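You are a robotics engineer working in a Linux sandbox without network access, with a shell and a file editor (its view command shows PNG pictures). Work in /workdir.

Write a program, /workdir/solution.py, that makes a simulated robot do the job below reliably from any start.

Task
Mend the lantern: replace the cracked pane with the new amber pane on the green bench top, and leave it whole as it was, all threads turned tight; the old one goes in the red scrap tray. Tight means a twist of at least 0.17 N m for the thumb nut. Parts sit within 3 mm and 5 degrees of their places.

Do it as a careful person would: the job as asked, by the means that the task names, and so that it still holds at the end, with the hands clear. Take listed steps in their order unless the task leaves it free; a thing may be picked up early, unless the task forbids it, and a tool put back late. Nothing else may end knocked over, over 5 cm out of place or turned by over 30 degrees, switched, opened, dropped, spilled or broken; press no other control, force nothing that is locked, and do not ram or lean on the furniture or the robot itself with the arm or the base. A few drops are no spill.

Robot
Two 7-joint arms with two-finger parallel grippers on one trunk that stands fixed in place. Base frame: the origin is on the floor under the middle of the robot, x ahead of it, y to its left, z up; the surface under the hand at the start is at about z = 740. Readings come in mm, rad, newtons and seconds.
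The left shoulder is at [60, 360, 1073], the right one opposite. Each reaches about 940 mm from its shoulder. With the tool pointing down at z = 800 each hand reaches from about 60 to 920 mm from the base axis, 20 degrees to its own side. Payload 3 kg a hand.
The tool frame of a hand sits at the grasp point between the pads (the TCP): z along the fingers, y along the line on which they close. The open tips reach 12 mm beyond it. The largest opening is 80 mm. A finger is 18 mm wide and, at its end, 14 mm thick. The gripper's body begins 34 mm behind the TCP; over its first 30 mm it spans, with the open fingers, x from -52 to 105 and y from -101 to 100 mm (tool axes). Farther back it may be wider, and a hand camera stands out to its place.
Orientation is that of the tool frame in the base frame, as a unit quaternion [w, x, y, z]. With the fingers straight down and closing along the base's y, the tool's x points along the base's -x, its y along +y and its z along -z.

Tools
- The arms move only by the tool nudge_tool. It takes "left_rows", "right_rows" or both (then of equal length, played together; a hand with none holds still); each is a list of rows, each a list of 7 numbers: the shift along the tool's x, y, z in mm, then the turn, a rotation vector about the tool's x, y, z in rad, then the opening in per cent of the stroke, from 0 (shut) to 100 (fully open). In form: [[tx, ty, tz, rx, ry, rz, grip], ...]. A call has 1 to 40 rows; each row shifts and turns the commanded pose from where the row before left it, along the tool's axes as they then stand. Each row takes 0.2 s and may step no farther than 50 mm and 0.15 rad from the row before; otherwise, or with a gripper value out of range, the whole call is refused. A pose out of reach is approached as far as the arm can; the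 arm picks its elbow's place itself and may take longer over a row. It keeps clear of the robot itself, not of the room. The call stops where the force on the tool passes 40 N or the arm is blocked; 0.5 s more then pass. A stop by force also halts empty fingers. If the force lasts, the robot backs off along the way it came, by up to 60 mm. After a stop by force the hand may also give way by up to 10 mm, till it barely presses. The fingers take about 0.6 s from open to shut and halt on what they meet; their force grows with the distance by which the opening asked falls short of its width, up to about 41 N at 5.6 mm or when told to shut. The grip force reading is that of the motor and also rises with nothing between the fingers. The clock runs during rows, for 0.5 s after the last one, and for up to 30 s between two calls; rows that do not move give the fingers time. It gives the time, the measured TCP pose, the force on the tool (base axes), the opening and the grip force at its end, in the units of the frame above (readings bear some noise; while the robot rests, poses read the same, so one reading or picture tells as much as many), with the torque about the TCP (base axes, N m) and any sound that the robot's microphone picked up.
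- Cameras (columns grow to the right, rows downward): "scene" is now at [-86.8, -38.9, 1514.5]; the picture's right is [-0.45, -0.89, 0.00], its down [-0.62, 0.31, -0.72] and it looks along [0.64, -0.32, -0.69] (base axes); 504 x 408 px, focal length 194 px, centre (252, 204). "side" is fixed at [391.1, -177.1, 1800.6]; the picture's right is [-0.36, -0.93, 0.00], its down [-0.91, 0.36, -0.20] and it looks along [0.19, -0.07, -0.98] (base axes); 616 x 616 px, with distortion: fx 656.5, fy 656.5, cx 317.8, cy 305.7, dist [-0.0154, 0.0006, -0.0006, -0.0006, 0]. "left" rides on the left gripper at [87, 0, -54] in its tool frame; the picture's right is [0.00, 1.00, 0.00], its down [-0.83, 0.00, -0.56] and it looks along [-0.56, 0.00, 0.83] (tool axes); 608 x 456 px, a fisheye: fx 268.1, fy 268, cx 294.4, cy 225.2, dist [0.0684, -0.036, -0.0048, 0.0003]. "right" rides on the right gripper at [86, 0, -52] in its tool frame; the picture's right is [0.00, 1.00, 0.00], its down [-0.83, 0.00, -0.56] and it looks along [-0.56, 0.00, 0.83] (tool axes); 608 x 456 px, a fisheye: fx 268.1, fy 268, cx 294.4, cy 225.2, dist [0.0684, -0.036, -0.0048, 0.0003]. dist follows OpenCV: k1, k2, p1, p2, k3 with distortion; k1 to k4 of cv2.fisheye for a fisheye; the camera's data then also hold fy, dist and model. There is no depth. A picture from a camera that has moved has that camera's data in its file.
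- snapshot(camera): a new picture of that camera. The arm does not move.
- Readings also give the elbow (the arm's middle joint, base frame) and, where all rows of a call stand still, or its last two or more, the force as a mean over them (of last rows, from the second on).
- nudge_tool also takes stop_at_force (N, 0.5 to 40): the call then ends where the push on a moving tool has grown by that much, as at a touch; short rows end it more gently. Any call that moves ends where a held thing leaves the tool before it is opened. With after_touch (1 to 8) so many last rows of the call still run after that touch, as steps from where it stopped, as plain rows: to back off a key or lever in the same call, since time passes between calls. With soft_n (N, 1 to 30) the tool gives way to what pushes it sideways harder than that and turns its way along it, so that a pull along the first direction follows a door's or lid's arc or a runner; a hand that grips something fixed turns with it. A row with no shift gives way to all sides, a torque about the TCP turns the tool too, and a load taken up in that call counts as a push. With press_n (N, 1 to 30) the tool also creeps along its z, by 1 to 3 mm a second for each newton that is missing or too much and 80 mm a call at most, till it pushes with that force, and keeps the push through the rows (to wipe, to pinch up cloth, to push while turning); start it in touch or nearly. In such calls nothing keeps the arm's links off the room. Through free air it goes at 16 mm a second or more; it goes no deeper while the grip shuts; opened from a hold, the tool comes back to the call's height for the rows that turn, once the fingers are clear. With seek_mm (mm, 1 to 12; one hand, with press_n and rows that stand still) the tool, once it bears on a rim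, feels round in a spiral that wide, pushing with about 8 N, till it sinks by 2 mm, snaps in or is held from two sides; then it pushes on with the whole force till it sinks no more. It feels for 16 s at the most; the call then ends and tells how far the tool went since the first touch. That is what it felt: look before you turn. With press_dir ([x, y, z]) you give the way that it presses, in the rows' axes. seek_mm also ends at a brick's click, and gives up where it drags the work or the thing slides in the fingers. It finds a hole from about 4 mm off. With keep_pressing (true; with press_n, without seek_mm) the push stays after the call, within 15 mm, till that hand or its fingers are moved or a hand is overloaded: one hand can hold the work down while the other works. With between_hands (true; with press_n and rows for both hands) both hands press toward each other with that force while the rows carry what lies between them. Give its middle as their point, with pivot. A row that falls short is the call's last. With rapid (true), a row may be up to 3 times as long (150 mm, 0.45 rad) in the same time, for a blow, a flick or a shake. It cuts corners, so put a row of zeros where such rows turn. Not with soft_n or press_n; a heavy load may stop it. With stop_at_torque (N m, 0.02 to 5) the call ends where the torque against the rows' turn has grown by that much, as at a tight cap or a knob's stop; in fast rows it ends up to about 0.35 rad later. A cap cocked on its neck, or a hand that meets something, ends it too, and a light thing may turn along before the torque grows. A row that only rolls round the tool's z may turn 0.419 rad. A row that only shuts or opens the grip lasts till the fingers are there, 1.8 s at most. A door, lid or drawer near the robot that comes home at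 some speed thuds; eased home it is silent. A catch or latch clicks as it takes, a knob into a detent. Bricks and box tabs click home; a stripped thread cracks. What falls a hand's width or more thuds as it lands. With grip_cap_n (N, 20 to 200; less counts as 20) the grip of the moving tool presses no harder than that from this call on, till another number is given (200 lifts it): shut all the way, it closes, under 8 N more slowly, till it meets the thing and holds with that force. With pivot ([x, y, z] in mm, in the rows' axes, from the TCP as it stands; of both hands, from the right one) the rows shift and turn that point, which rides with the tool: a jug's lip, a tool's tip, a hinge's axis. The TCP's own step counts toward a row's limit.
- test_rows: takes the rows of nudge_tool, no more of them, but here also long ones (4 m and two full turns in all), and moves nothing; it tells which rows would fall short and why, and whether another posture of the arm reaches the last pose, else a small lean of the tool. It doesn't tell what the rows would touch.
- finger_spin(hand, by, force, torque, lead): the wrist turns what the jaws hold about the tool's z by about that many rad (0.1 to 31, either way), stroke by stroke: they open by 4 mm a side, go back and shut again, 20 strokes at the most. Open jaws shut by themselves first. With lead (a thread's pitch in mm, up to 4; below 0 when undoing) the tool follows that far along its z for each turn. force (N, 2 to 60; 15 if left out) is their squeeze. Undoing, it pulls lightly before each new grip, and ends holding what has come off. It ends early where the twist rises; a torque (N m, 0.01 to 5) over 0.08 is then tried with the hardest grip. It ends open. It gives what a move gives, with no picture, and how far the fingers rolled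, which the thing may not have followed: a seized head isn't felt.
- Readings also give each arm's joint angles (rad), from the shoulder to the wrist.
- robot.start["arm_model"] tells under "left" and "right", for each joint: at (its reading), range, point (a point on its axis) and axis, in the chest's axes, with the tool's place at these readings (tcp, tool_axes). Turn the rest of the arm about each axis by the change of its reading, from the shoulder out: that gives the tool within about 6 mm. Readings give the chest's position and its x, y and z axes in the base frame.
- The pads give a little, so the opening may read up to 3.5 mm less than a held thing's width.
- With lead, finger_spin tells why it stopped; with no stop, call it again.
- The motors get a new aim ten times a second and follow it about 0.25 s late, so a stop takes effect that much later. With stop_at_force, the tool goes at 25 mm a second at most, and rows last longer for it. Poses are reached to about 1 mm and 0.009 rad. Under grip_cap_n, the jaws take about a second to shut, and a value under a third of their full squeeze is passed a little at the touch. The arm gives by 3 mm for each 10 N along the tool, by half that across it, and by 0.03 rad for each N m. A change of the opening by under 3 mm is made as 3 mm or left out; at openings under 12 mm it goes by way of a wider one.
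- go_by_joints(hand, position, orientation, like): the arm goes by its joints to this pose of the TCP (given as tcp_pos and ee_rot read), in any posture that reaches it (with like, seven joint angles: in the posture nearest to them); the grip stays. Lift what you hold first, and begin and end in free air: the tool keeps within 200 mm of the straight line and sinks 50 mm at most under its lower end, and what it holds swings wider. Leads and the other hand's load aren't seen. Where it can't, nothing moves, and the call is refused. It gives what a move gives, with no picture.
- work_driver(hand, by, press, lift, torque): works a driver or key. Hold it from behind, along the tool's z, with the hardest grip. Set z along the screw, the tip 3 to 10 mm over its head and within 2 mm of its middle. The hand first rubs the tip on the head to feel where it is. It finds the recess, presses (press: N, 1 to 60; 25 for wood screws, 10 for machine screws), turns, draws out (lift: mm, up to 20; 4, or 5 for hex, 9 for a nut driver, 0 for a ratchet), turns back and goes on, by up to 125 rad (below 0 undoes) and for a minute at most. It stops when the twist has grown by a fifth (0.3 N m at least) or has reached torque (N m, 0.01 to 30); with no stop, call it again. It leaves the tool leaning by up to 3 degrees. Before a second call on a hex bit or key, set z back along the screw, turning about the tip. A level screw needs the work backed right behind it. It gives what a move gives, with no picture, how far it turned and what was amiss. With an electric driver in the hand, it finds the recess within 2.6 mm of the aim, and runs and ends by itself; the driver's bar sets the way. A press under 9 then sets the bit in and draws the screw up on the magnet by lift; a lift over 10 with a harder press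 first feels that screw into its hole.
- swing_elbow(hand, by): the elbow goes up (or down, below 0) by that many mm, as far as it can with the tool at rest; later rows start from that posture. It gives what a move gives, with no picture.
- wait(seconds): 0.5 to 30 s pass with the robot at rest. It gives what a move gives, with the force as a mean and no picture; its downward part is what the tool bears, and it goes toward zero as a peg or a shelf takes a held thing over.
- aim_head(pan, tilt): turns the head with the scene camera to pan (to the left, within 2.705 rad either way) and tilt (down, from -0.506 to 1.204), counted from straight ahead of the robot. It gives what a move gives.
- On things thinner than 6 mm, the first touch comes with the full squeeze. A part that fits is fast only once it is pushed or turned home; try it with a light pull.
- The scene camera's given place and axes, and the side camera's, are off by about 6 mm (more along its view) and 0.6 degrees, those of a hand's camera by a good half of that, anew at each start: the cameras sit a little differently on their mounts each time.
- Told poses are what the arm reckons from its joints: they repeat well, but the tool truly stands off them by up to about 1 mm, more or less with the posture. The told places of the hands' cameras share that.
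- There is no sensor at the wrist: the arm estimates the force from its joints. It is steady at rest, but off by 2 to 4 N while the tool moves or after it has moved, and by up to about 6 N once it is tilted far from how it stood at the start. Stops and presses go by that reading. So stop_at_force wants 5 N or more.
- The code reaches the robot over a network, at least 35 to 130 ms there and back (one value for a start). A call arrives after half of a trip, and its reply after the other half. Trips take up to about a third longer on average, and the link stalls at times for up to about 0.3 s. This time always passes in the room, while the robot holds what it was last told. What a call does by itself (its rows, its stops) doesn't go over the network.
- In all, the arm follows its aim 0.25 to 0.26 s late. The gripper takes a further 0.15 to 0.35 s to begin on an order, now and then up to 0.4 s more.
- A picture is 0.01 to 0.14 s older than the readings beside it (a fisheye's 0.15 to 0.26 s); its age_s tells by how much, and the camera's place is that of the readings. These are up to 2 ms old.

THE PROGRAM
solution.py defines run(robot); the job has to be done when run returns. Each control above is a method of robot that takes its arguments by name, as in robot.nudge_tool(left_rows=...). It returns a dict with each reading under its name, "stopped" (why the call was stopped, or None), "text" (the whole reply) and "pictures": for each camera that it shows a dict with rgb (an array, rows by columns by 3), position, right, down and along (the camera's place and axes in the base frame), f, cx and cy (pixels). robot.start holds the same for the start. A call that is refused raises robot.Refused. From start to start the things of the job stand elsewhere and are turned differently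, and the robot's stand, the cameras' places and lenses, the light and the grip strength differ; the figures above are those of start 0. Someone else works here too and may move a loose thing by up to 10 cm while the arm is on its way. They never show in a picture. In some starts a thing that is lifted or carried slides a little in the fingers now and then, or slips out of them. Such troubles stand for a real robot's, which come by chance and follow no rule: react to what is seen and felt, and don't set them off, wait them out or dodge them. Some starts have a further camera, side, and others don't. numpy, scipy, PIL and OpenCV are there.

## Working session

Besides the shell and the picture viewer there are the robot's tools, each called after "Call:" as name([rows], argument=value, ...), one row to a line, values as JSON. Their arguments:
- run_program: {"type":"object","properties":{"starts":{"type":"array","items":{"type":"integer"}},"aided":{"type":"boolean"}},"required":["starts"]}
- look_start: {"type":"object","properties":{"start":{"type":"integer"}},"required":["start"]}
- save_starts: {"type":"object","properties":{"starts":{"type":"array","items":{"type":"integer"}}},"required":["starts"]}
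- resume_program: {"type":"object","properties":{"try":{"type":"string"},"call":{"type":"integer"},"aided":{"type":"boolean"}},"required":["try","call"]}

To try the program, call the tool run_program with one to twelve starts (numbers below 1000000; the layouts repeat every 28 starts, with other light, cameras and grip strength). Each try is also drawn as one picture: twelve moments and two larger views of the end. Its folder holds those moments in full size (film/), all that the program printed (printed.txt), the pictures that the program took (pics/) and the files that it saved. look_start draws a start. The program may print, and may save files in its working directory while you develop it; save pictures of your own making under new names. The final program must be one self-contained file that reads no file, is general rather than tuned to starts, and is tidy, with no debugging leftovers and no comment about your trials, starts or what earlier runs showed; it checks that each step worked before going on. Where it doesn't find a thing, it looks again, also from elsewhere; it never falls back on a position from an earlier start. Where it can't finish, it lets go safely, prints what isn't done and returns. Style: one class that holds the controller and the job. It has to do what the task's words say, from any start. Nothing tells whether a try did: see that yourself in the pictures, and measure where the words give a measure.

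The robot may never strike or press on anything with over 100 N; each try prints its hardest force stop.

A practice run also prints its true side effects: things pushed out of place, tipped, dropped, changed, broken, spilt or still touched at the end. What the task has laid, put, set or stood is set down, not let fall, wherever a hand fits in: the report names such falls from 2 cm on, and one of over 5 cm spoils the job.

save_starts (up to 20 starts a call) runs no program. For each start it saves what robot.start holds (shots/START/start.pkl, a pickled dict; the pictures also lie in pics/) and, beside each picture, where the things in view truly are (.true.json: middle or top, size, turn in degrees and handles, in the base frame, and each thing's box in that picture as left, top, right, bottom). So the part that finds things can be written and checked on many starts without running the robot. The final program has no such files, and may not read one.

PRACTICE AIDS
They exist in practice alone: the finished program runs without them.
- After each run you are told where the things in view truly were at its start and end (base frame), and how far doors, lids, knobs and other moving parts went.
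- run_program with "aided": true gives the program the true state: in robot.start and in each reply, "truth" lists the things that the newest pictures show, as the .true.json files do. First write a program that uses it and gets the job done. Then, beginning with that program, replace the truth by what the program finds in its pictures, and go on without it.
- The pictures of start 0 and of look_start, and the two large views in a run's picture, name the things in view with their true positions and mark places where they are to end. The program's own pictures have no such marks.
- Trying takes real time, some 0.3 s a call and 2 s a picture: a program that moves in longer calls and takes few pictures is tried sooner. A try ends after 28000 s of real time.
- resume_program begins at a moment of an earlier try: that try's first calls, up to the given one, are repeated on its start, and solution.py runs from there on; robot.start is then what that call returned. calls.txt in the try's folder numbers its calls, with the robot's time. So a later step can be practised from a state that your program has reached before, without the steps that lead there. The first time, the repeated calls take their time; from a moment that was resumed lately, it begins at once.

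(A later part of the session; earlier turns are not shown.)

```bash
cd /workdir && ls && wc -l src/*.py && cat lg.sh && cat harness.py
```

```text
__pycache__
build.sh
core.py
dev.py
dv.py
e1.py
e2.py
e3.py
e4.py
e5.py
ed.py
fits.py
harness.py
layouts.py
lg.sh
mont.py
my
pics
runs
shots
show.py
solution.py
src
start0
stub.py
summ.py
t1.py
t10.py
t11.py
t12.py
t13.py
t14.py
t15.py
t16.py
t17.py
t18.py
t19.py
t2.py
t20.py
t21.py
t22.py
t23.py
t3.py
t4.py
t5.py
t6.py
t7.py
t8.py
t9.py
xlib.py
   83 src/a_geometry.py
   75 src/b_models.py
  309 src/c_vision.py
  221 src/d_job.py
  214 src/e_job.py
  374 src/f_job.py
 1276 total
#!/bin/bash
# lg.sh run_start from_step [to_step]
awk -v a="== step $2 " -v b="== step ${3:-99} " 'index($0,a){p=1} index($0,b){p=0} p' runs/$1/log.txt | sed "s/ \[cracked pane [^]]*\] [^]]*\]//" | grep -v '^  File\|^    [a-z_. =]*(\|^ *[~^]*$\|^Traceback\|^    try' | sed "s/{'stop_at_force': 6}/SF/; s/yaw//; s/ tilt0.0//; s/ tilt0$//" | cut -c1-${W:-200}
"""dev harness: logging + checkpoints around core.LanternMender"""
import sys,os,pickle,time,json,traceback,builtins
sys.path.insert(0,'/workdir')
import numpy as np, core
from core import *
np.set_printoptions(suppress=True,precision=2,linewidth=250)
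LOG=None
def log(*a):
    global LOG
    if LOG is None: LOG=open('log.txt','w')
    print(*a,file=LOG,flush=True)
class Proxy:
    def __init__(s,r,n0=0):
        s.r=r;s.n=n0;s.t=r.start.get('time_s',0);s.start=r.start;s.Refused=r.Refused;s.truth=r.start.get('truth',[]);s.m=None;s.snaps=0;s.verbose=True
    def __getattr__(s,name):
        f=getattr(s.r,name)
        def g(**k):
            o=f(**k);s.n+=1;s.t=o.get('time_s',s.t)
            if name=='snapshot': s.snaps+=1;s.truth=o.get('truth',[]);log(f'  #{s.n} snap',*[f"[{t['name']} {t['centre']} yaw{t['yaw']} tilt{t['tilt']}]" for t in s.truth if t.get('tilt',0)>2 and not(s.m and s.m.held and s.m.held.kind in t['name'])])
            else:
                h=s.m.hand if s.m else 'right'
                extra=[l.replace('the force on the tool changed by as much as was asked','force').replace('; the commanded pose','|').split('|')[0].replace('stopped in ','').replace(' (right hand)','').replace(' (left hand)','')[:150] for l in o['text'].split('\n') if l and not l.startswith(('left','right','time_s','chest','head'))]
                rows=k.get(h+'_rows',[])
                opt={a:b for a,b in k.items() if not a.endswith('_rows')}
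                if h+'_tcp_pos' in o: log(f"  #{s.n} [{s.t:.0f}] {name if name!='nudge_tool' else len(rows)} {opt or ''} p{o[h+'_tcp_pos']} F{o[h+'_contact_force']} Mz{o[h+'_moment'][2]} w{o[h+'_gripper_width']} q7 {o[h+'_joint angles'][6]}",*extra)
            return o
        return g
def fmt(T): return f"({T[0,3]:.1f},{T[1,3]:.1f},{T[2,3]:.1f} yaw{np.degrees(yaw_of(T)):.1f} tilt{np.degrees(np.arccos(min(1,abs(T[2,2])))):.1f})"
def install(m,P):
    f0=core.fit;mv=core.make_view;REC=open('fits.pkl','wb')
    def make_view(*a,**k):
        v=mv(*a,**k);v.k=P.snaps;v.n=P.n;return v
    core.make_view=make_view
    def fit(item,views,*a,**k):
        rec=dict(item=thing(item.solids,item.T),views=[dict(k=v.k,n=v.n,mount=inverse(v.told)@v.T,hidden_by=v.hidden_by) for v in views],a=a,k=k,truth=P.truth,hand=m.hand)
        r=f0(item,views,*a,**k);rec['r']=r;pickle.dump(rec,REC);REC.flush();c=carry_points(r.T,np.mean([np.min([s.middle-s.half for s in item.solids[:1]],0),np.max([s.middle+s.half for s in item.solids[:1]],0)],0))
        T=[t for t in P.truth if 'centre' in t];tt=''
        want={id(NUT):'nut',id(ROOF):'roof',id(FRAME):'frame',id(TRAY):'tray'}.get(id(item.solids),'pane' if item.solids[0] is PANE[0] else 'white lantern')
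        T=[t for t in T if want in t['name']]
        if T:
            t=min(T,key=lambda t:np.linalg.norm(np.array(t['centre'])-c))
            top=carry_points(r.T,[0,0,t['size'][2]/2]);tt=f" err{top-np.array(t['centre'])} {np.degrees(wrapped(yaw_of(r.T)-np.radians(t['yaw']),np.pi/2)):.1f} tilt{t['tilt']}"
        log(f"    fit {want} {len(views)}v share {r.share:.2f} n{r.count} {fmt(r.T)} moved{r.T[:3,3]-item.T[:3,3]}{tt}")
        return r
    core.fit=fit
    s0=core.search
    def search(*a,**k):
        r=s0(*a,**k);log('    search',a[1][0][0],[(round(s,2),fmt(T)) for s,T in r]);return r
    core.search=search
    p0=core.pane_shift
    def ps(v,T):
        r=p0(v,T);t=min([t for t in P.truth if t['name']=='amber pane'] or [dict(centre=[0,0,0])],key=lambda t:np.linalg.norm(np.array(t['centre'])-T[:3,3]));log('    pane_shift',r,'true',carry_points(inverse(T),t['centre']));return r
    core.pane_shift=ps
    c0=core.crack_share
    def crack(*a):
        r=c0(*a)
        if r>=0: log("    crack",fmt(a[1]),round(r,3))
        return r
    core.crack_share=crack
    for name in 'find take lift let_go park regrasp seat lower lay_in_tray unscrew screw_down twist stroke_range comes_off check_hold calibrate'.split()+EXTRA:
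        def wrap(name,f):
            def g(self,*a,**k):
                log(f' > {name}',*[getattr(x,'name','') for x in a]);r=f(self,*a,**k)
                if name=='check_hold': log('    hold',self.hold[:3,3],Rotation.from_matrix(self.hold[:3,:3]@np.diag([1,-1,-1])).as_rotvec().round(3).tolist())
                elif r is not None and name!='calibrate': log(f' < {name}',r)
                return r
            return g
        if hasattr(LanternMender,name): setattr(LanternMender,name,wrap(name,getattr(LanternMender,name)))
EXTRA=['recover','plan_parking']
def run(robot,resume=None,until=None,before=None):
    first=0
    if resume:
        ck=pickle.load(open(resume,'rb'));P=Proxy(robot,ck['n']);P.start=ck['start']
        m=LanternMender.__new__(LanternMender);m.__dict__.update(ck['vars']);m.robot=P;first=ck['step']
    else:
        P=Proxy(robot);m=LanternMender(P)
    P.m=m;install(m,P)
    if before: before(m)
    all_steps=m.steps;t0=time.time()
    def steps():
        out=[]
        for k,(name,f) in enumerate(all_steps()):
            if k<first or (until is not None and k>until): continue
            def g(k=k,name=name,f=f):
                log(f'== step {k} {name} call {P.n} t {P.t:.0f} real {time.time()-t0:.0f} cpu {time.process_time():.0f}')
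                v={a:b for a,b in vars(m).items() if a not in('robot','steps')}
                pickle.dump(dict(vars=v,n=P.n,step=k,start={a:b for a,b in P.start.items() if a!='pictures'}),open(f'ck{k}.pkl','wb'))
                try: f()
                except BaseException as e:
                    log(traceback.format_exc());raise
            out.append((name,g))
        return out
    m.steps=steps
    m.mend()
    log(f'== end call {P.n} t {P.t:.0f} real {time.time()-t0:.0f} cpu {time.process_time():.0f}')
```

```bash
cd /workdir && cat src/d_job.py
```

```text
# ---------------------------------------------------------------------------------- the job

BENCH = 740.0
ROLLS = (-3.63, 2.05)  # what the last joint can do, counted from where the camera faces the shoulder
EASY_ROLLS = (-3.1, 1.6)  # what it can do wherever the elbow is
STRETCH = (250.0, 716.0)  # how far the wrist may be from the shoulder
PITCH, THREAD = 1.0, 6.0  # a nut's rise per turn, and how far it is screwed on
NUT_GRIP = 15.5  # the height of the TCP over a nut's underside
TIGHT = 0.17  # N m
PULL, SURPLUS = 0.06, 0.35  # a nut's last turn goes in steps this short, till they sum up to this much over TIGHT
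QUARTERS = np.arange(4) * np.pi / 2
MOUNT_PLAY = (4, 4, 8, 0.01, 0.01, 0.01)

# For each kind of part: its width where it is held, the opening to go round it, the tool's poses
# on it, how far it rises before it is free of its seat, and the turn after which it looks the same.
KINDS = {
    "nut": dict(solids=NUT, width=24.0, opening=36.0, depth=8.0, period=0.25, marks=top_marks(NUT[:1], 0),
                grasps=[tool_down((0, 0, NUT_GRIP), yaw) for yaw in np.arange(0, 2 * np.pi, 0.25)]),
    "roof": dict(solids=ROOF, width=27.0, opening=50.0, depth=20.0, period=np.pi / 2, marks=top_marks(ROOF[:1], 0),
                 grasps=[tool_down((0, 0, 42), yaw) for yaw in QUARTERS]),
    "frame": dict(solids=FRAME, width=24.0, opening=42.0, depth=34.0, period=np.pi / 2, marks=top_marks(FRAME, 0),
                  grasps=[upright(0, 0, 0, side) @ tool_down((0, -WALL, 14), yaw)
                          for side in QUARTERS for yaw in (0, np.pi)]),
    "pane": dict(solids=PANE, width=5.0, opening=22.0, depth=88.0, period=np.pi, marks=top_marks(PANE + RACK, -8),
                 grasps=[tool_down((0, 0, PANE_TOP - 8), yaw) for yaw in (0, np.pi)]),
}
# Grasps for a pane that stands too far off for a hand that points straight down.
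LEANING_GRASPS = [upright(0, 0, 0, side) @ tool_down((-back, 0, PANE_TOP - 10), 0) @ pose(turn=(0, lean, 0))
                  @ upright(0, 0, 0, turn) for lean in np.arange(0.1, 0.9, 0.05) for back in (12, 22, 33)
                  for side in (0, np.pi) for turn in (0, np.pi)]


def new_part(kind, name, home=None):
    """A part that is seated at home, its pose in the lantern, or else stands on its own at T."""
    return Record(**KINDS[kind], kind=kind, name=name, home=home, seated=home is not None, T=None, spot=None)


class Slipped(RuntimeError):
    """The held part has left the fingers."""


class LanternMender:
    def __init__(self, robot):
        self.robot, self.state = robot, robot.start
        self.use("right")
        self.mount = np.eye(4)  # where the hand's camera truly sits, from where it is told to
        self.held, self.hold = None, None  # the part in the hand, and its pose in the tool frame
        self.nuts = [new_part("nut", "a thumb nut", upright(x, y, SEAT["nut"], 0)) for x, y in STUDS]
        self.roof = new_part("roof", "the roof", upright(0, 0, SEAT["roof"], 0))
        self.frame = new_part("frame", "the frame", upright(0, 0, SEAT["frame"], 0))
        self.panes = [new_part("pane", "a pane", upright(0, 0, 0, yaw) @ pose((0, -WALL, SEAT["pane"])))
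                      for yaw in QUARTERS]
        self.new_pane = new_part("pane", "the new pane")
        self.new_pane.solids = PANE + RACK  # till it is lifted, the two are sought as one
        self.parts = [*self.nuts, self.roof, self.frame, *self.panes, self.new_pane]
        self.lantern = thing(BODY, None, name="the lantern", period=np.pi)
        self.tray = thing(TRAY, None, name="the scrap tray", period=np.pi,
                          marks=top_marks([solid("red", (-85, 85), (-75, 75), (0, 25))], 0))
        self.fixtures = []
        self.old_pane = self.cells = self.bare = self.leeway = None
        self.assemble()

    # ------------------------------------------------------------------------------ the arm

    def use(self, hand):
        self.hand, self.side = hand, 1 if hand == "right" else -1
        self.shoulder = np.add(self.robot.start["chest position"], self.robot.start["arm_model"][hand]["point"][0])
        self.aim, self.opening = self.tool(), min(80.0, self.read("gripper_width"))

    def read(self, name):
        return self.state[f"{self.hand}_{name}"]

    def tool(self):
        w, x, y, z = self.read("ee_rot")
        return pose(self.read("tcp_pos"), Rotation.from_quat([x, y, z, w]).as_rotvec())

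    def play(self, poses, openings=None, **options):
        """Run one row for each pose, with these openings or the present one. True if nothing stopped them."""
        steps = list(zip(poses, openings or [self.opening] * len(poses)))
        for first in range(0, len(steps), 40):
            rows = []
            for T, self.opening in steps[first:first + 40]:
                row = [*(inverse(self.aim) @ T)[:3, 3], *turn_between(self.aim, T), self.opening / 0.8]
                rows.append(np.round(row, 6).tolist())
                self.aim = T
            self.state = self.robot.nudge_tool(**{f"{self.hand}_rows": rows}, **options)
            if self.state["stopped"] or "press_n" in options:
                self.aim = self.tool()
            if self.held and self.read("gripper_width") < self.held.width - 3.6:
                raise Slipped(f"{self.held.name} slipped out of the fingers")
            if self.state["stopped"]:
                return False
        return True

    def set_opening(self, width):
        self.play([self.aim], [width])

    def heed_reading(self):
        """In free air, take half of what the tool lacks of its aim for a lasting error."""
        self.aim = self.aim @ pose((inverse(self.aim) @ self.tool())[:3, 3] / 2, turn_between(self.aim, self.tool()) / 2)

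    def wrist(self, T):
        out = T[:3, 3] - self.shoulder
        return T[:3, 3] - 207 * T[:3, 2] - 88 * unit(out - T[:3, 2] * (out @ T[:3, 2]))

    def yaw_for(self, place, roll):
        return bearing(place - self.shoulder) + np.pi - self.side * roll

    def attitude(self, T):
        """The hand's lean from straight down, as a rotation vector, and the roll of its last joint."""
        lean = unit(np.cross(-UP, T[:3, 2])) * np.arccos(np.clip(-T[2, 2], -1, 1))
        roll = self.side * (self.yaw_for(T[:3, 3], 0) - yaw_of(pose(turn=-lean) @ T))
        return lean, wrapped(roll - np.mean(ROLLS)) + np.mean(ROLLS)

    def stretch(self, T):
        return np.linalg.norm(self.wrist(T) - self.shoulder)

    def reaches(self, T):
        """Whether the arm gets there. Far out, the elbow has no choice and the whole roll can be used."""
        least, most = ROLLS if self.stretch(T) > 550 else EASY_ROLLS
        return STRETCH[0] < self.stretch(T) < STRETCH[1] and least <= self.attitude(T)[1] <= most

    def line(self, A, B, step=40.0):
        """The poses of a straight move, rolling the way that the last joint can follow."""
        ends = []
        for T in (A, B):
            lean, roll = self.attitude(T)
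            ends.append(np.array([*T[:3, 3], *lean, self.yaw_for(T[:3, 3], roll)]))
        change = ends[1] - ends[0]
        count = max(np.linalg.norm(change[:3]) / step, (np.linalg.norm(change[3:6]) + abs(change[6])) / 0.14)
        return [pose(s[:3], s[3:6]) @ tool_down((0, 0, 0), s[6]) for s in np.linspace(*ends, int(count) + 2)[1:]]

    def move(self, goal, step=40.0, rest=0, **options):
        return self.play(self.line(self.aim, goal, step) + [goal] * rest, **options)

    def align(self, goal):
        """Go exactly to a pose close by, through free air."""
        for _ in range(3):
            self.move(goal, step=15, rest=1)
            self.heed_reading()
            if gap(self.tool(), goal) < 0.7:
                break

    def descend(self, goal, step=2.0):
        """Go gently down to goal, or till the hand bears on something. Tells how far it stays above."""
        for _ in range(6):
            before = self.tool()[2, 3]
            if self.move(goal, step, stop_at_force=6) or not goal[2, 3] + 2 < self.tool()[2, 3] < before - 1:
                break
        return self.tool()[2, 3] - goal[2, 3]

    # ------------------------------------------------------------------------ finding a way

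    def assemble(self):
        """Bring the lantern's model, and the pattern it is sought by, up to date with its parts."""
        def solids(parts, count=None):
            return [s for part in parts if part.seated for s in moved(part.solids[:count], part.home)]

        self.lantern.solids = BODY + solids(self.parts)
        topmost = (solids([self.roof, *self.nuts], 1) or solids([self.frame])
                   or BODY[:1] + POSTS + solids(self.parts))
        self.lantern.marks = top_marks(topmost)

    def where(self, part):
        return self.lantern.T @ part.home if part.seated else part.T

    def things(self, but=None):
        """All that is known to stand on the bench."""
        loose = [part for part in self.parts if not part.seated and part is not self.held]
        return [item for item in (self.lantern, self.tray, *self.fixtures, *loose)
                if item is not but and item.T is not None]

    def rooms(self, poses, width=None, things=None):
        """For each pose of the tool, how far hand and forearm stay off the things and the bench.
        With width, the fingers at that opening count too, and so does the part that they hold."""
        things = self.things() if things is None else things
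        moving = [thing(HAND, np.eye(4))]
        if width is not None:
            moving += [thing(fingers(width), np.eye(4))] + ([thing(self.held.solids, self.hold)] if self.held else [])
        fixed, own = outline(things), outline(moving)
        for T in poses:
            points, theirs = carry_points(T, own), carry_points(inverse(T), fixed)
            forearm = self.wrist(T) + np.outer(np.arange(0, 300, 20), unit(self.shoulder - self.wrist(T)))
            yield min(points[:, 2].min() - BENCH, *(distance_to(item, theirs).min() for item in moving),
                      *(distance_to(item, points).min() for item in things),
                      *(distance_to(item, forearm).min() - 60 for item in things))

    def route(self, goal):
        """The poses of the lowest way to goal that keeps clear of everything, if there is one."""
        start = self.aim
        margin = min(15, *self.rooms([start, goal], self.opening)) - 1.5
        routes = [[start, goal]] if gap(start, goal) < 40 else []
        for back in (0, 100):
            for level in BENCH + np.arange(80, 420, 30):
                over = [at_height(T, max(level, T[2, 3], goal[2, 3])) for T in (start, goal)]
                drawn_in = [shifted(T, back * heading(bearing(self.shoulder - T[:3, 3]))) for T in over]
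                routes.append([start, over[0], *drawn_in, over[1], goal])
        for route in routes:
            legs = [(A, B) for A, B in zip(route, route[1:]) if not np.allclose(A, B)]
            probes = [T for leg in legs for T in self.line(*leg, step=20)]
            if (all(STRETCH[0] - 25 < self.stretch(T) < STRETCH[1] + 4 for T in probes)
                    and all(room > margin for room in self.rooms(probes, self.opening))):
                return [T for A, B in legs for T in self.line(A, B) + [B]] + [goal] * 3
        return None

    def travel(self, goal):
        route = self.route(goal)
        if route is None:
            raise RuntimeError("there is no clear way for the arm")
        if not self.play(route):
            raise RuntimeError("the arm met something on its way")
        if np.linalg.norm(self.tool()[:3, 3] - goal[:3, 3]) > 8 or np.linalg.norm(turn_between(self.tool(), goal)) > 0.05:
            raise RuntimeError("the arm falls short of where it has to go")
        self.heed_reading()

    def usable(self, poses, margin=15.0, width=None):
        """Those of the poses that are in reach and leave the hand this much room."""
        poses = [T for T in poses if self.reaches(T)]
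        return [T for T, room in zip(poses, self.rooms(poses, width)) if room > margin]
```

```bash
cd /workdir && cat src/f_job.py
```

```text
    # ----------------------------------------------------------------------------- handling

    def hover(self, tool, height):
        """This pose raised by height; at the lantern till all is above its top, as it may have been moved."""
        if gap(tool, self.lantern.T) < 2 * WALL:
            moving = [thing(fingers(0), tool)] + ([thing(self.held.solids, tool @ self.hold)] if self.held else [])
            height = max(height, outline([self.lantern])[:, 2].max() + 14 - outline(moving)[:, 2].min())
        return raised(tool, height)

    def choose_grasp(self, part):
        """A pose of the tool on the part; for a loose one such that it can be brought to its place."""
        T = self.where(part)
        goals = [T] if part.seated or part.kind == "nut" else [self.lantern.T @ part.home @ pose(turn=yaw * UP) for yaw in (0, np.pi)]
        grasp = self.best_of([(G, [T @ G, goal @ G]) for G in part.grasps for goal in goals])
        if grasp is None and part.kind == "pane":
            grasp = self.best_of([(G, [T @ G, raised(T @ G, 35)]) for G in LEANING_GRASPS])
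        if grasp is None:
            raise RuntimeError(f"{part.name} is out of reach")
        return grasp

    def take(self, part):
        """Close the fingers on the part."""
        for _ in range(6):
            grasp = self.choose_grasp(part)
            self.opening = part.opening
            self.travel(self.hover(self.where(part) @ grasp, 35))
            if not self.locate(self.lantern if part.seated else part):
                continue
            target = self.where(part) @ grasp
            self.align(raised(target, 26))
            if self.descend(target, step=5) < 2.5:
                hold = inverse(self.tool()) @ self.where(part)
                self.set_opening(0)
                if abs(self.read("gripper_width") - part.width) < 3.6:
                    self.held, self.hold = part, pose((hold[0, 3], inverse(grasp)[1, 3], hold[2, 3]))
                    self.hold[:3, :3] = inverse(grasp)[:3, :3]
                    return
                self.set_opening(part.opening)
            self.move(raised(target, 35))
        raise RuntimeError(f"{part.name} can't be grasped")

    def lift(self):
        """Draw the held part straight up out of its seat."""
        part = self.held
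        height = part.depth + 14 if part.seated else 32
        if part.solids is not KINDS[part.kind]["solids"]:
            part.solids = PANE
            self.fixtures.append(thing(RACK, part.T))
        part.seated = False
        self.assemble()
        if not self.move(raised(self.aim, height), step=8):
            raise RuntimeError(f"{part.name} is stuck")

    def let_go(self, seated=False):
        part, self.held = self.held, None
        part.T, part.seated = self.tool() @ self.hold, seated
        self.assemble()
        self.set_opening(part.opening)
        self.move(raised(self.aim, 35), step=20, rest=4)

    def bare_spots(self, part):
        """Poses for the part on bare bench; those with enough room and near the lantern come first."""
        free = self.bare.copy()
        booked = [thing(other.solids, other.spot) for other in self.parts
                  if other is not part and other.spot is not None]
        for item in self.things() + booked:
            cv2.fillConvexPoly(free, footprint(item, self.cells[0, 0]), 0)
        clearance = cv2.distanceTransform(np.pad(free, 1), cv2.DIST_L2, 5)[1:-1, 1:-1] * CELL
        places, spots = self.cells[::4, ::4], []
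        remoteness = (np.linalg.norm(places - self.lantern.T[:3, 3], axis=-1)
                      + np.maximum(np.linalg.norm((places - self.shoulder)[..., :2], axis=-1), 600))
        for yaw in np.arange(0, part.period, np.pi / 12):
            shape = np.zeros((49, 49), np.uint8)
            cv2.fillConvexPoly(shape, footprint(thing(part.solids, upright(0, 0, 0, yaw)), -24 * CELL), 1)
            room = cv2.erode(clearance, shape)[::4, ::4]
            merit = 8 * np.minimum(room, self.leeway) - remoteness
            spots += [(m, place, yaw) for m, place in zip(merit[room > 14], places[room > 14])]
        return (upright(*place, yaw) for _, place, yaw in sorted(spots, key=lambda spot: -spot[0]))

    def plan_parking(self):
        """Book places for the two big parts, so that the nuts are put elsewhere."""
        for self.leeway in (36, 24, 15):
            self.roof.spot = self.frame.spot = None
            for part in (self.roof, self.frame):
                part.spot = next((T for T in self.bare_spots(part) if self.usable([T @ G for G in part.grasps], 20)), None)
            if self.frame.spot is not None:
                return
        raise RuntimeError("there is no room on the bench for the lantern's parts")

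    def set_down(self, choose):
        """Stand the held part on the first bare spot for which choose gives a tool pose."""
        for spot in self.bare_spots(self.held):
            goal = choose(spot)
            if goal is None or self.route(raised(goal, 25)) is None:
                continue
            self.travel(raised(goal, 25))
            self.check_hold(self.look())
            goal = self.stood_up(goal, BENCH)
            self.move(raised(goal, 10), step=10)
            if self.descend(raised(goal, -4)) < 12:
                return
            self.move(raised(goal, 25))
        raise RuntimeError(f"there is no place to put {self.held.name}")

    def stood_up(self, tool, level):
        """The tool's pose, close to this one, that has the held part upright on this level."""
        T = tool @ self.hold
        return upright(T[0, 3], T[1, 3], level, yaw_of(T)) @ inverse(self.hold)

    def park(self):
        part = self.held
        self.set_down(lambda spot: self.carry_pose(spot, part.period, 18))
        part.spot = None
        self.let_go()
        self.locate(part)

    def regrasp(self):
        """Stand the held pane on the bench, and shift the fingers round it to the middle of its top."""
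        pane = self.held
        grasp = min(pane.grasps, key=lambda G: np.linalg.norm(turn_between(G, inverse(self.hold))))

        def choose(spot):
            poses = [spot, spot @ upright(0, 0, 0, np.pi)]
            T = self.best_of([(T, [T @ grasp, T @ inverse(self.hold)]) for T in poses], 25)
            return None if T is None else T @ inverse(self.hold)

        self.set_down(choose)
        target = self.tool() @ self.hold @ grasp
        self.held = None
        self.set_opening(12.5)
        self.move(target, step=6, rest=1)
        self.held, self.hold = pane, inverse(grasp)
        self.play([target] * 4, [0] * 4)
        standing = at_height(self.tool() @ self.hold, BENCH)
        self.hold = inverse(self.tool()) @ standing @ pose((pane_shift(self.look(), standing), 0, 0))
        self.lift()

    def seat(self, rise=0.0):
        """Lower the held part into its place in the lantern, or to rise above it."""
        part, failures = self.held, 0
        for _ in range(10):
            period = part.period if part.kind == "nut" else np.pi
            goal = self.carry_pose(self.lantern.T @ raised(part.home, rise), period)
            if goal is None:
                raise RuntimeError(f"{part.name} can't be brought to its place")
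            self.travel(self.hover(goal, part.depth + 14))
            view = self.look()
            self.check_hold(view)
            if not self.locate(self.lantern, view):
                continue
            T, yaw = self.lantern.T @ raised(part.home, rise), yaw_of(self.tool() @ self.hold)
            goal = upright(*T[:3, 3], yaw - (part.kind != "nut") * wrapped(yaw - yaw_of(T), np.pi)) @ inverse(self.hold)
            self.align(raised(goal, part.depth + 9))
            if self.lower(goal, part.depth):
                return
            self.move(at_height(self.aim, goal[2, 3] + part.depth + 14), step=8)
            failures += 1
            if part.kind == "pane" and failures % 2 == 0:
                self.regrasp()
        raise RuntimeError(f"{part.name} doesn't go into its place")

    def lower(self, goal, depth):
        """Lower the held part by depth into goal, feeling for the way in if it bears on a rim."""
        entered = raised(goal, max(depth - 7, -1))
        if self.descend(entered) > 3:
            self.play([self.aim] * 3, press_n=8, seek_mm=4)
            self.aim = self.tool()
            if self.aim[2, 3] > entered[2, 3] + 3:
                return False
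            goal = at_height(self.aim, goal[2, 3])
        if self.aim[2, 3] > goal[2, 3] + 8:
            self.descend(raised(goal, 5), step=5)
        return self.descend(raised(goal, -2)) < (12 if self.held.kind == "pane" else 4.5)

    def lay_in_tray(self):
        """Lean the held pane over the tray's floor, set its foot down and let it sink on a finger."""
        pane = self.held
        for _ in range(4):
            options = []
            for yaw in yaw_of(self.tray.T) + np.arange(0, 2 * np.pi, np.pi / 12):
                for back, turn in ((42, 0), (42, np.pi), (28, 0), (28, np.pi)):
                    foot = upright(*self.tray.T[:2, 3], BENCH + 5.5, yaw) @ pose((0, back, 0), (0.66, 0, 0))
                    goal = foot @ upright(0, 0, 0, turn) @ inverse(self.hold)
                    options.append(((goal, -heading(yaw + np.pi / 2)), [goal, raised(goal, 40)]))
            choice = self.best_of(options, 3)
            if choice is None:
                raise RuntimeError("the scrap tray is out of reach")
            goal, away = choice
            before = self.tray.T
            self.travel(raised(goal, 40))
            if self.locate(self.tray):
                goal = self.tray.T @ inverse(before) @ goal
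                self.move(raised(goal, 8), step=10)
                if self.descend(raised(goal, -4)) < 10:
                    break
                self.move(raised(goal, 40))
        else:
            raise RuntimeError("the cracked pane doesn't go into the tray")
        self.held = None
        self.parts.remove(pane)
        self.move(raised(self.aim, 1))
        for width in (12, 24, 40, 60, 80):
            self.set_opening(width)
        self.move(shifted(self.aim, 5 * away - 4 * UP), step=3)
        self.move(shifted(self.aim, 12 * away), step=3, rest=1)
        self.move(raised(self.aim, 60), step=20, rest=4)

    # --------------------------------------------------------------------------------- nuts

    def stroke_range(self, place):
        """The longest run of rolls through which the hand has room at this place."""
        rolls = np.arange(*EASY_ROLLS, 0.05)
        tall = [item for item in self.things() if item is not self.lantern]
        free = np.array([*self.rooms([tool_down(place, self.yaw_for(place, roll)) for roll in rolls], things=tall)]) > 12
        edges = np.flatnonzero(np.diff(np.r_[0, free, 0])).reshape(-1, 2)
        first, last = max(edges, key=lambda run: run[1] - run[0], default=(0, 0))
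        if last - first < 6:
            raise RuntimeError("there is no room to turn a nut")
        return sorted(self.yaw_for(place, rolls[[first, last - 1]]))

    def yaw(self, T):
        return self.yaw_for(T[:3, 3], self.attitude(T)[1])

    def rolling(self, place, first, last, rise=0.0):
        """The poses of a roll about the tool's own axis, from one yaw to another."""
        shares = np.linspace(0, 1, int(abs(last - first) / 0.4) + 2)[1:]
        return [tool_down(place + rise * share * UP, first + (last - first) * share) for share in shares]

    def grip_anew(self, place, yaw, then=()):
        """Open, roll the hand back to yaw, close it on the nut with the TCP at place and go on through then."""
        now = self.yaw(self.aim)
        back = [self.aim, tool_down(place + UP, now), *self.rolling(place + UP, now, yaw)]
        self.play(back, [self.held.opening] * len(back))
        self.aim = self.tool()
        self.play([tool_down(place, yaw)] * 2 + list(then), [self.held.opening] + [0] * (1 + len(then)))

    def unscrew(self):
        nut = self.held
        place = self.where(nut)[:3, 3] + NUT_GRIP * UP
        low, high = self.stroke_range(place)
        turns = 0.0
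        for needed in THREAD / PITCH + np.array([0.6, 2.0, 4.0]):
            while turns < needed:
                more = min((high - low) / (2 * np.pi), needed - turns + 0.01)
                before, after = np.minimum(THREAD, np.array([turns, turns + more]) * PITCH)
                start = place + before * UP
                self.grip_anew(start, low, self.rolling(start, low, low + more * 2 * np.pi, after - before))
                turns += more
            self.hold = inverse(tool_down((0, 0, self.tool()[2, 3] - self.where(nut)[2, 3] - THREAD), 0))
            if self.comes_off():
                return
        raise RuntimeError("a thumb nut doesn't come off")

    def comes_off(self):
        """Raise the nut a little. If the lantern rises with it, lower it again."""
        start = self.aim
        self.held.seated = False
        self.assemble()
        self.move(raised(start, 6), step=3, rest=4)
        found = fit(self.lantern, [self.look()], self.things(but=self.lantern), (5, 5, 4, 0.04, 0.04, 0.1))
        self.held.seated = True
        if (found.T @ self.held.home)[2, 3] < self.where(self.held)[2, 3] + 2.5:
            return True
        self.move(start, step=2)
        return False

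    def screw_down(self):
        """Run the nut down its stud, the last of the way in short pulls, till it is tight.

        The twist reads with much noise and with an offset, which is learnt while the nut runs freely.
        surplus sums up by how much the latest pulls were stronger than the twist that is asked for."""
        place = at_height(self.tool() @ self.hold, BENCH + SEAT["nut"] + NUT_GRIP)[:3, 3]
        low, high = self.stroke_range(place)
        turns, surplus, pulls, idle, left = 0.0, 0.0, 0, [], 0.0
        while surplus < SURPLUS:
            if turns > THREAD / PITCH + 3:
                raise RuntimeError("a thumb nut doesn't get tight")
            if left < 0.1:
                self.grip_anew(place + max(0, THREAD - turns * PITCH) * UP, high)
            before = self.yaw(self.aim)
            to_go = (THREAD / PITCH - 0.3 - turns) * 2 * np.pi
            if to_go > 0.1 and pulls == 0 and surplus == 0:
                pulls = 0 if self.press_round(place, min(before - low, to_go), stop_at_torque=0.32) else 6
                idle += [self.read("moment")[2]] * (pulls == 0)
            else:
                self.press_round(place, PULL)
                surplus = max(0.0, surplus + self.read("moment")[2] - np.median(idle or 0) - TIGHT)
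                pulls = max(0, pulls - 1)
            turns += (before - self.yaw(self.aim)) / (2 * np.pi)
            left = self.yaw(self.aim) - low

    def press_round(self, place, angle, **options):
        """Turn the nut at place clockwise, pressing on it so that the lantern stays put."""
        yaw = self.yaw(self.aim)
        return self.play(self.rolling(np.array([*place[:2], self.aim[2, 3]]), yaw, yaw - angle), press_n=10, **options)

    # -------------------------------------------------------------------------------- steps

    def persist(self, step):
        """Do the step; if its part slips out of the fingers, find that and begin again."""
        for _ in range(4):
            try:
                return step()
            except Slipped:
                self.recover()
        raise RuntimeError("a part keeps slipping out of the fingers")

    def recover(self):
        part, self.held = self.held, None
        T = self.tool() @ self.hold
        part.T, part.seated = upright(T[0, 3], T[1, 3], BENCH, yaw_of(T)), False
        self.assemble()
        self.opening = part.opening
        self.move(raised(self.aim, 40), rest=8)
        self.find(part)

    def take_off(self, part):
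        if not part.seated:
            return
        self.take(part)
        if part.kind == "nut":
            self.unscrew()
        self.lift()
        self.park()

    def scrap_old_pane(self):
        self.take(self.old_pane)
        self.lift()
        self.lay_in_tray()

    def put_on(self, part):
        self.take(part)
        self.lift()
        if part.kind == "pane" and self.hold[2, 2] > -0.997:
            self.regrasp()
        self.seat(THREAD if part.kind == "nut" else 0)
        if part.kind == "nut":
            self.screw_down()
        self.let_go(seated=True)
        self.locate(self.lantern)

    def steps(self):
        first, second = self.nuts
        return [("find the things", self.take_stock),
                ("take off the first nut", lambda: self.take_off(first)),
                ("take off the second nut", lambda: self.take_off(second)),
                ("take off the roof", lambda: self.take_off(self.roof)),
                ("take off the frame", lambda: self.take_off(self.frame)),
                ("put the cracked pane in the tray", self.scrap_old_pane),
                ("put in the new pane", lambda: self.put_on(self.new_pane)),
                ("put on the frame", lambda: self.put_on(self.frame)),
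                ("put on the roof", lambda: self.put_on(self.roof)),
                ("screw on the first nut", lambda: self.put_on(second)),
                ("screw on the second nut", lambda: self.put_on(first)),
                ("draw back", self.draw_back)]

    def draw_back(self):
        self.opening = 80.0
        self.travel(tool_down((350, -330 * self.side, BENCH + 380), np.pi))

    def mend(self):
        steps = self.steps()
        for number, (_, step) in enumerate(steps):
            try:
                self.persist(step)
            except (RuntimeError, self.robot.Refused) as trouble:
                print(f"Stopped: {trouble}. Not done: {', '.join(name for name, _ in steps[number:])}.")
                return
        print("The lantern is mended.")


def run(robot):
    LanternMender(robot).mend()
```

```bash
cd /workdir && cat src/e_job.py
```

```text
    def best_of(self, options, margin=2.5):
        """The key of the option whose tool poses are all in reach, with most room and least strain."""
        options = [(key, poses) for key, poses in options if all(map(self.reaches, poses))]
        rooms = self.rooms([T for _, poses in options for T in poses])
        ranked = []
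        for key, poses in options:
            room = min([next(rooms) for _ in poses])
            strain = max(3 * abs(self.attitude(T)[1]) + 40 * np.linalg.norm(self.attitude(T)[0])
                         + 0.5 * max(0, self.stretch(T) - 690) for T in poses)
            if room > margin:
                ranked.append((min(room, 20) - strain - 0.01 * len(ranked), key))
        return max(ranked, key=lambda entry: entry[0])[1] if ranked else None

    def carry_pose(self, T, period, margin=2.5):
        """The tool's pose that has the held part at T, or turned from there by some periods."""
        poses = [T @ upright(0, 0, 0, yaw) @ inverse(self.hold) for yaw in np.arange(0, 6.28, period)]
        return self.best_of([(tool, [tool, raised(tool, 60)]) for tool in poses], margin)

    # ------------------------------------------------------------------------------ looking

    def view_of(self, picture):
        hidden_by = [thing(PALM + fingers(self.read("gripper_width")), self.tool())]
        if self.held:
            hidden_by.append(thing(self.held.solids, self.tool() @ self.hold))
        return make_view(picture, self.mount, hidden_by)

    def look(self, place=None):
        if place is not None:
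            self.travel(place)
        return self.view_of(self.robot.snapshot(camera=self.hand)["pictures"][self.hand])

    def refit(self, item, views, **options):
        """Correct the item's pose by these views. False if it isn't there."""
        found = fit(item, views, self.things(but=item), **options)
        if found.share > 0.4 and found.count > 25:
            item.T = found.T
            return True
        return False

    def best_fit(self, item, views, around, radius, **options):
        """Search these views for the item, around a point at the height of its foot."""
        first = -item.period / 2 + (0 if item.T is None else yaw_of(item.T))
        others = self.things(but=item)
        twins = [other.T for other in others if other.solids is item.solids]
        places = search(views, item.marks, around, radius, first + np.arange(0, item.period, 0.1), others)
        fits = [fit(thing(item.solids, T), views, others, **options) for score, T in places if score > 0.6 * places[0][0] > 0.12]
        return max((found for found in fits if found.count > 15 and all(gap(found.T, T) > 15 for T in twins)),
                   key=lambda found: found.share, default=Record(share=0.0, count=0))

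    def pick_out(self, item, views, around, radius, **options):
        """Give the item the pose in which these views show it. False if they don't."""
        found = self.best_fit(item, views, around, radius, **options)
        if found.share > 0.35:
            item.T = found.T
        return found.share > 0.35

    def lookouts(self, place, heights):
        """Poses from which the camera sees the bench around this place."""
        aside = (170, -170) if self.held in (self.roof, self.frame) else (0, 150, -150)
        poses = [tool_down((*place[:2], BENCH + height), self.yaw_for(place, roll)) @ pose((back, across, 0))
                 for height in heights for roll in (0, -1.5, 1.4, -2.9) for back in (30, 150) for across in aside]
        return self.usable(poses, width=self.opening)

    def find(self, item):
        """Look for a thing that isn't where it was last seen."""
        last = item.T[:3, 3]
        for place in self.lookouts(last, (260, 360))[::2][:10]:
            if self.pick_out(item, [self.look(place)], last, 170):
                return
        raise RuntimeError(f"{item.name} can't be found")

    def locate(self, item, view=None):
        """Fix a thing's pose from where the hand is. True if it was still about where it had been."""
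        last, view = item.T, view or self.look()
        found = fit(item, [view], self.things(but=item))
        if found.share < 0.62:
            found = max(found, self.best_fit(item, [view], last[:3, 3], 120), key=lambda other: other.share)
        if found.share < 0.4 or found.count < 25:
            self.find(item)
            return False
        item.T = found.T
        return gap(item.T, last) < 6 and abs(turn_between(item.T, last)[2]) < 0.1

    def check_hold(self, view):
        """See how the part sits in the fingers: as it was grasped, unless it has clearly slid."""
        tool, bare = self.tool(), Record(**{**vars(view), "hidden_by": view.hidden_by[:1]})
        part = view.hidden_by[1]
        if self.held.kind == "pane":  # it is seen edge-on, which tells too little
            return
        play = (1.5, 0.3, 0.3, 0, 0, 0) if self.held.kind == "nut" else (1.5, 0.3, 0.7, 0.008, 0.01, 0.02)
        found = fit(part, [bare], self.things(), play, (5, 3, 2, 2), axes=tool)
        slid = fit(part, [bare], self.things(), (3, 0.3, 5, 0.008, 0.1, 0.02), (14, 10, 6, 4, 3, 2, 2), axes=tool)
        found = slid if slid.share > found.share + 0.15 else found
        if found.share > 0.35:
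            part.T, self.hold = found.T, inverse(tool) @ found.T

    def find_lantern(self):
        """Find the lantern with either hand's camera, and take the nearer arm for the job."""
        for lookout in (None, (450, 150, 0), (550, 350, 0), (450, 150, -2.9)):
            seen = []
            for hand in ("left", "right"):
                self.use(hand)
                if lookout:
                    place = np.array([lookout[0], -self.side * lookout[1], BENCH + 410])
                    self.move(at_height(self.aim, place[2]))
                    self.move(tool_down(place, self.yaw_for(place, lookout[2])), rest=4)
                around = np.array([self.aim[0, 3] + 100, self.aim[1, 3], BENCH])
                seen += search([self.look()], self.lantern.marks, around, 400, np.arange(0, np.pi, 0.1), step=4, count=1)
            score, T = max(seen, key=lambda entry: entry[0])
            if score > 0.4:
                self.lantern.T = T
                break
        else:
            raise RuntimeError("the lantern can't be found")
        for hand in ("right", "left") if T[1, 3] > 0 else ("left", "right"):
            self.use(hand)
            self.opening = 80.0
            self.move(at_height(self.aim, BENCH + 400))
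            if (hand == "left") != (T[1, 3] > 0):
                self.move(tool_down((300, -430 * self.side, BENCH + 410), np.pi))

    def survey_bench(self):
        """From high up, find the leaflet, the tray, the new pane and where the bench is bare."""
        middle = self.lantern.T[:3, 3]
        views = []
        for roll, shift in ((0, (90, -200)), (0, (90, 200)), (0, (30, 0)), (-2.9, (0, 0))):
            self.move(tool_down(middle + 370 * UP, self.yaw_for(middle, roll)) @ pose((*shift, 0)), rest=4)
            views.append(self.look())
        if not self.pick_out(self.lantern, views[2:], middle, 150, reaches=(8, 5, 3, 3), mount_play=MOUNT_PLAY):
            raise RuntimeError("the lantern can't be found")
        self.mount_camera(views[2], views)
        facing = bearing(middle) - np.pi / 2
        (score, T), = search(views, leaflet_marks(), middle, 400, facing + np.arange(-1.6, 1.6, 0.05), [self.lantern], 4, 1)
        if score > 0.4:
            (_, T), = search(views, leaflet_marks(), T[:3, 3], 20, yaw_of(T) + np.arange(-0.08, 0.08, 0.015), [self.lantern], 2, 1)
            self.fixtures = [thing(BOARD, T @ board) for board in BOARDS]
        return views

    def mount_camera(self, fitted, views):
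        self.mount = inverse(fitted.told) @ fitted.T
        for view in views:
            view.T = view.told @ self.mount

    def pick_out_around(self, item, views, height):
        """Find a thing on the bench near the lantern; if these views don't show it, in new ones."""
        middle = self.lantern.T[:3, 3]
        around = middle + height * UP
        if self.pick_out(item, views, around, 450):
            return
        for yaw in np.arange(0, 2 * np.pi, np.pi / 3):
            for place in self.lookouts(middle + 200 * heading(yaw), (360,))[:1]:
                if self.pick_out(item, [self.look(place)], around + 200 * heading(yaw), 300):
                    return
        raise RuntimeError(f"{item.name} can't be found")

    def take_stock(self):
        self.find_lantern()
        high = self.survey_bench()
        close = self.calibrate()
        self.mount_camera(close[0], high)
        self.pick_out_around(self.tray, high, 0)
        self.pick_out_around(self.new_pane, high, 8)
        self.map_bare_bench(high + close)
        self.spot_crack(close)
        self.plan_parking()

    def map_bare_bench(self, views):
        """Note where any of the views shows bare bench, and that a wall rises from its back edge."""
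        self.cells = level_grid(self.lantern.T[:3, 3], 150, CELL)
        seen = np.max([plan_view(view, "bench", self.cells) for view in views], 0) > 0.5
        self.bare = cv2.morphologyEx(seen.astype(np.uint8), cv2.MORPH_CLOSE, np.ones((3, 3)))
        middle, sides, angle = cv2.minAreaRect(self.cells[cv2.erode(self.bare, np.ones((7, 7))) > 0][:, :2].astype(np.float32))
        back = heading(np.radians(angle) + np.pi / 2 * (sides[0] > sides[1]))
        back *= np.sign(back[:2] @ middle)
        edge = np.array([*middle, BENCH]) + back * (min(sides) / 2 + 3 * CELL)
        self.fixtures.append(thing(ROOM_WALL, upright(*edge, bearing(back) - np.pi / 2)))

    def side_lookouts(self):
        """For each pane a pose, if there is one, from which the camera sees it from outside."""
        middle, places = self.lantern.T[:3, 3], []
        for pane in self.panes:
            outward = bearing(self.where(pane)[:3, 3] - middle)
            poses = [tool_down(middle + 170 * UP + far * heading(outward + aside), outward + turn) @ pose((-87, 0, 0))
                     for far in (217, 185, 155) for aside in (0, 0.4, -0.4) for turn in (0, 0.45, -0.45, 0.9, -0.9)]
            places += self.usable(poses, width=self.opening)[:1]
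        return places

    def spot_crack(self, views):
        """Take as the old pane the one that shows pale lines, or else the only one that can't be seen."""
        shares = np.array([max(crack_share(view, self.where(pane), [self.lantern]) for view in views)
                           for pane in self.panes])
        second, most = np.sort(shares)[-2:]
        if most > 0.1 and most > 2 * second:
            self.old_pane = self.panes[shares.argmax()]
        elif most < 0.06 and (shares < 0).sum() == 1:
            self.old_pane = self.panes[shares.argmin()]
        else:
            raise RuntimeError("it isn't clear which pane is cracked")
        self.old_pane.name, self.new_pane.home = "the cracked pane", self.old_pane.home

    def calibrate(self):
        """Look at the lantern from all round, which also tells how the camera sits on the hand."""
        for _ in range(3):
            middle = self.lantern.T[:3, 3]
            above = [tool_down(middle + height * UP, self.yaw_for(middle, roll))
                     for height, roll in ((280, -3.0), (200, -2.9), (200, -1.5), (200, 1.3))]
            places = self.usable(above, width=self.opening) + self.side_lookouts()
            views = [self.look(place) for place in sorted(places, key=lambda T: self.attitude(T)[1])]
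            if (self.refit(self.lantern, views, reaches=(12, 8, 8, 5, 3, 2, 2), mount_play=MOUNT_PLAY)
                    and all(fit(self.lantern, [view], play=(0.1, 0.1, 0, 0, 0, 0), reaches=(2,)).share > 0.35 for view in views)):
                return views
            self.find(self.lantern)
        raise RuntimeError("the lantern can't be made out")
```

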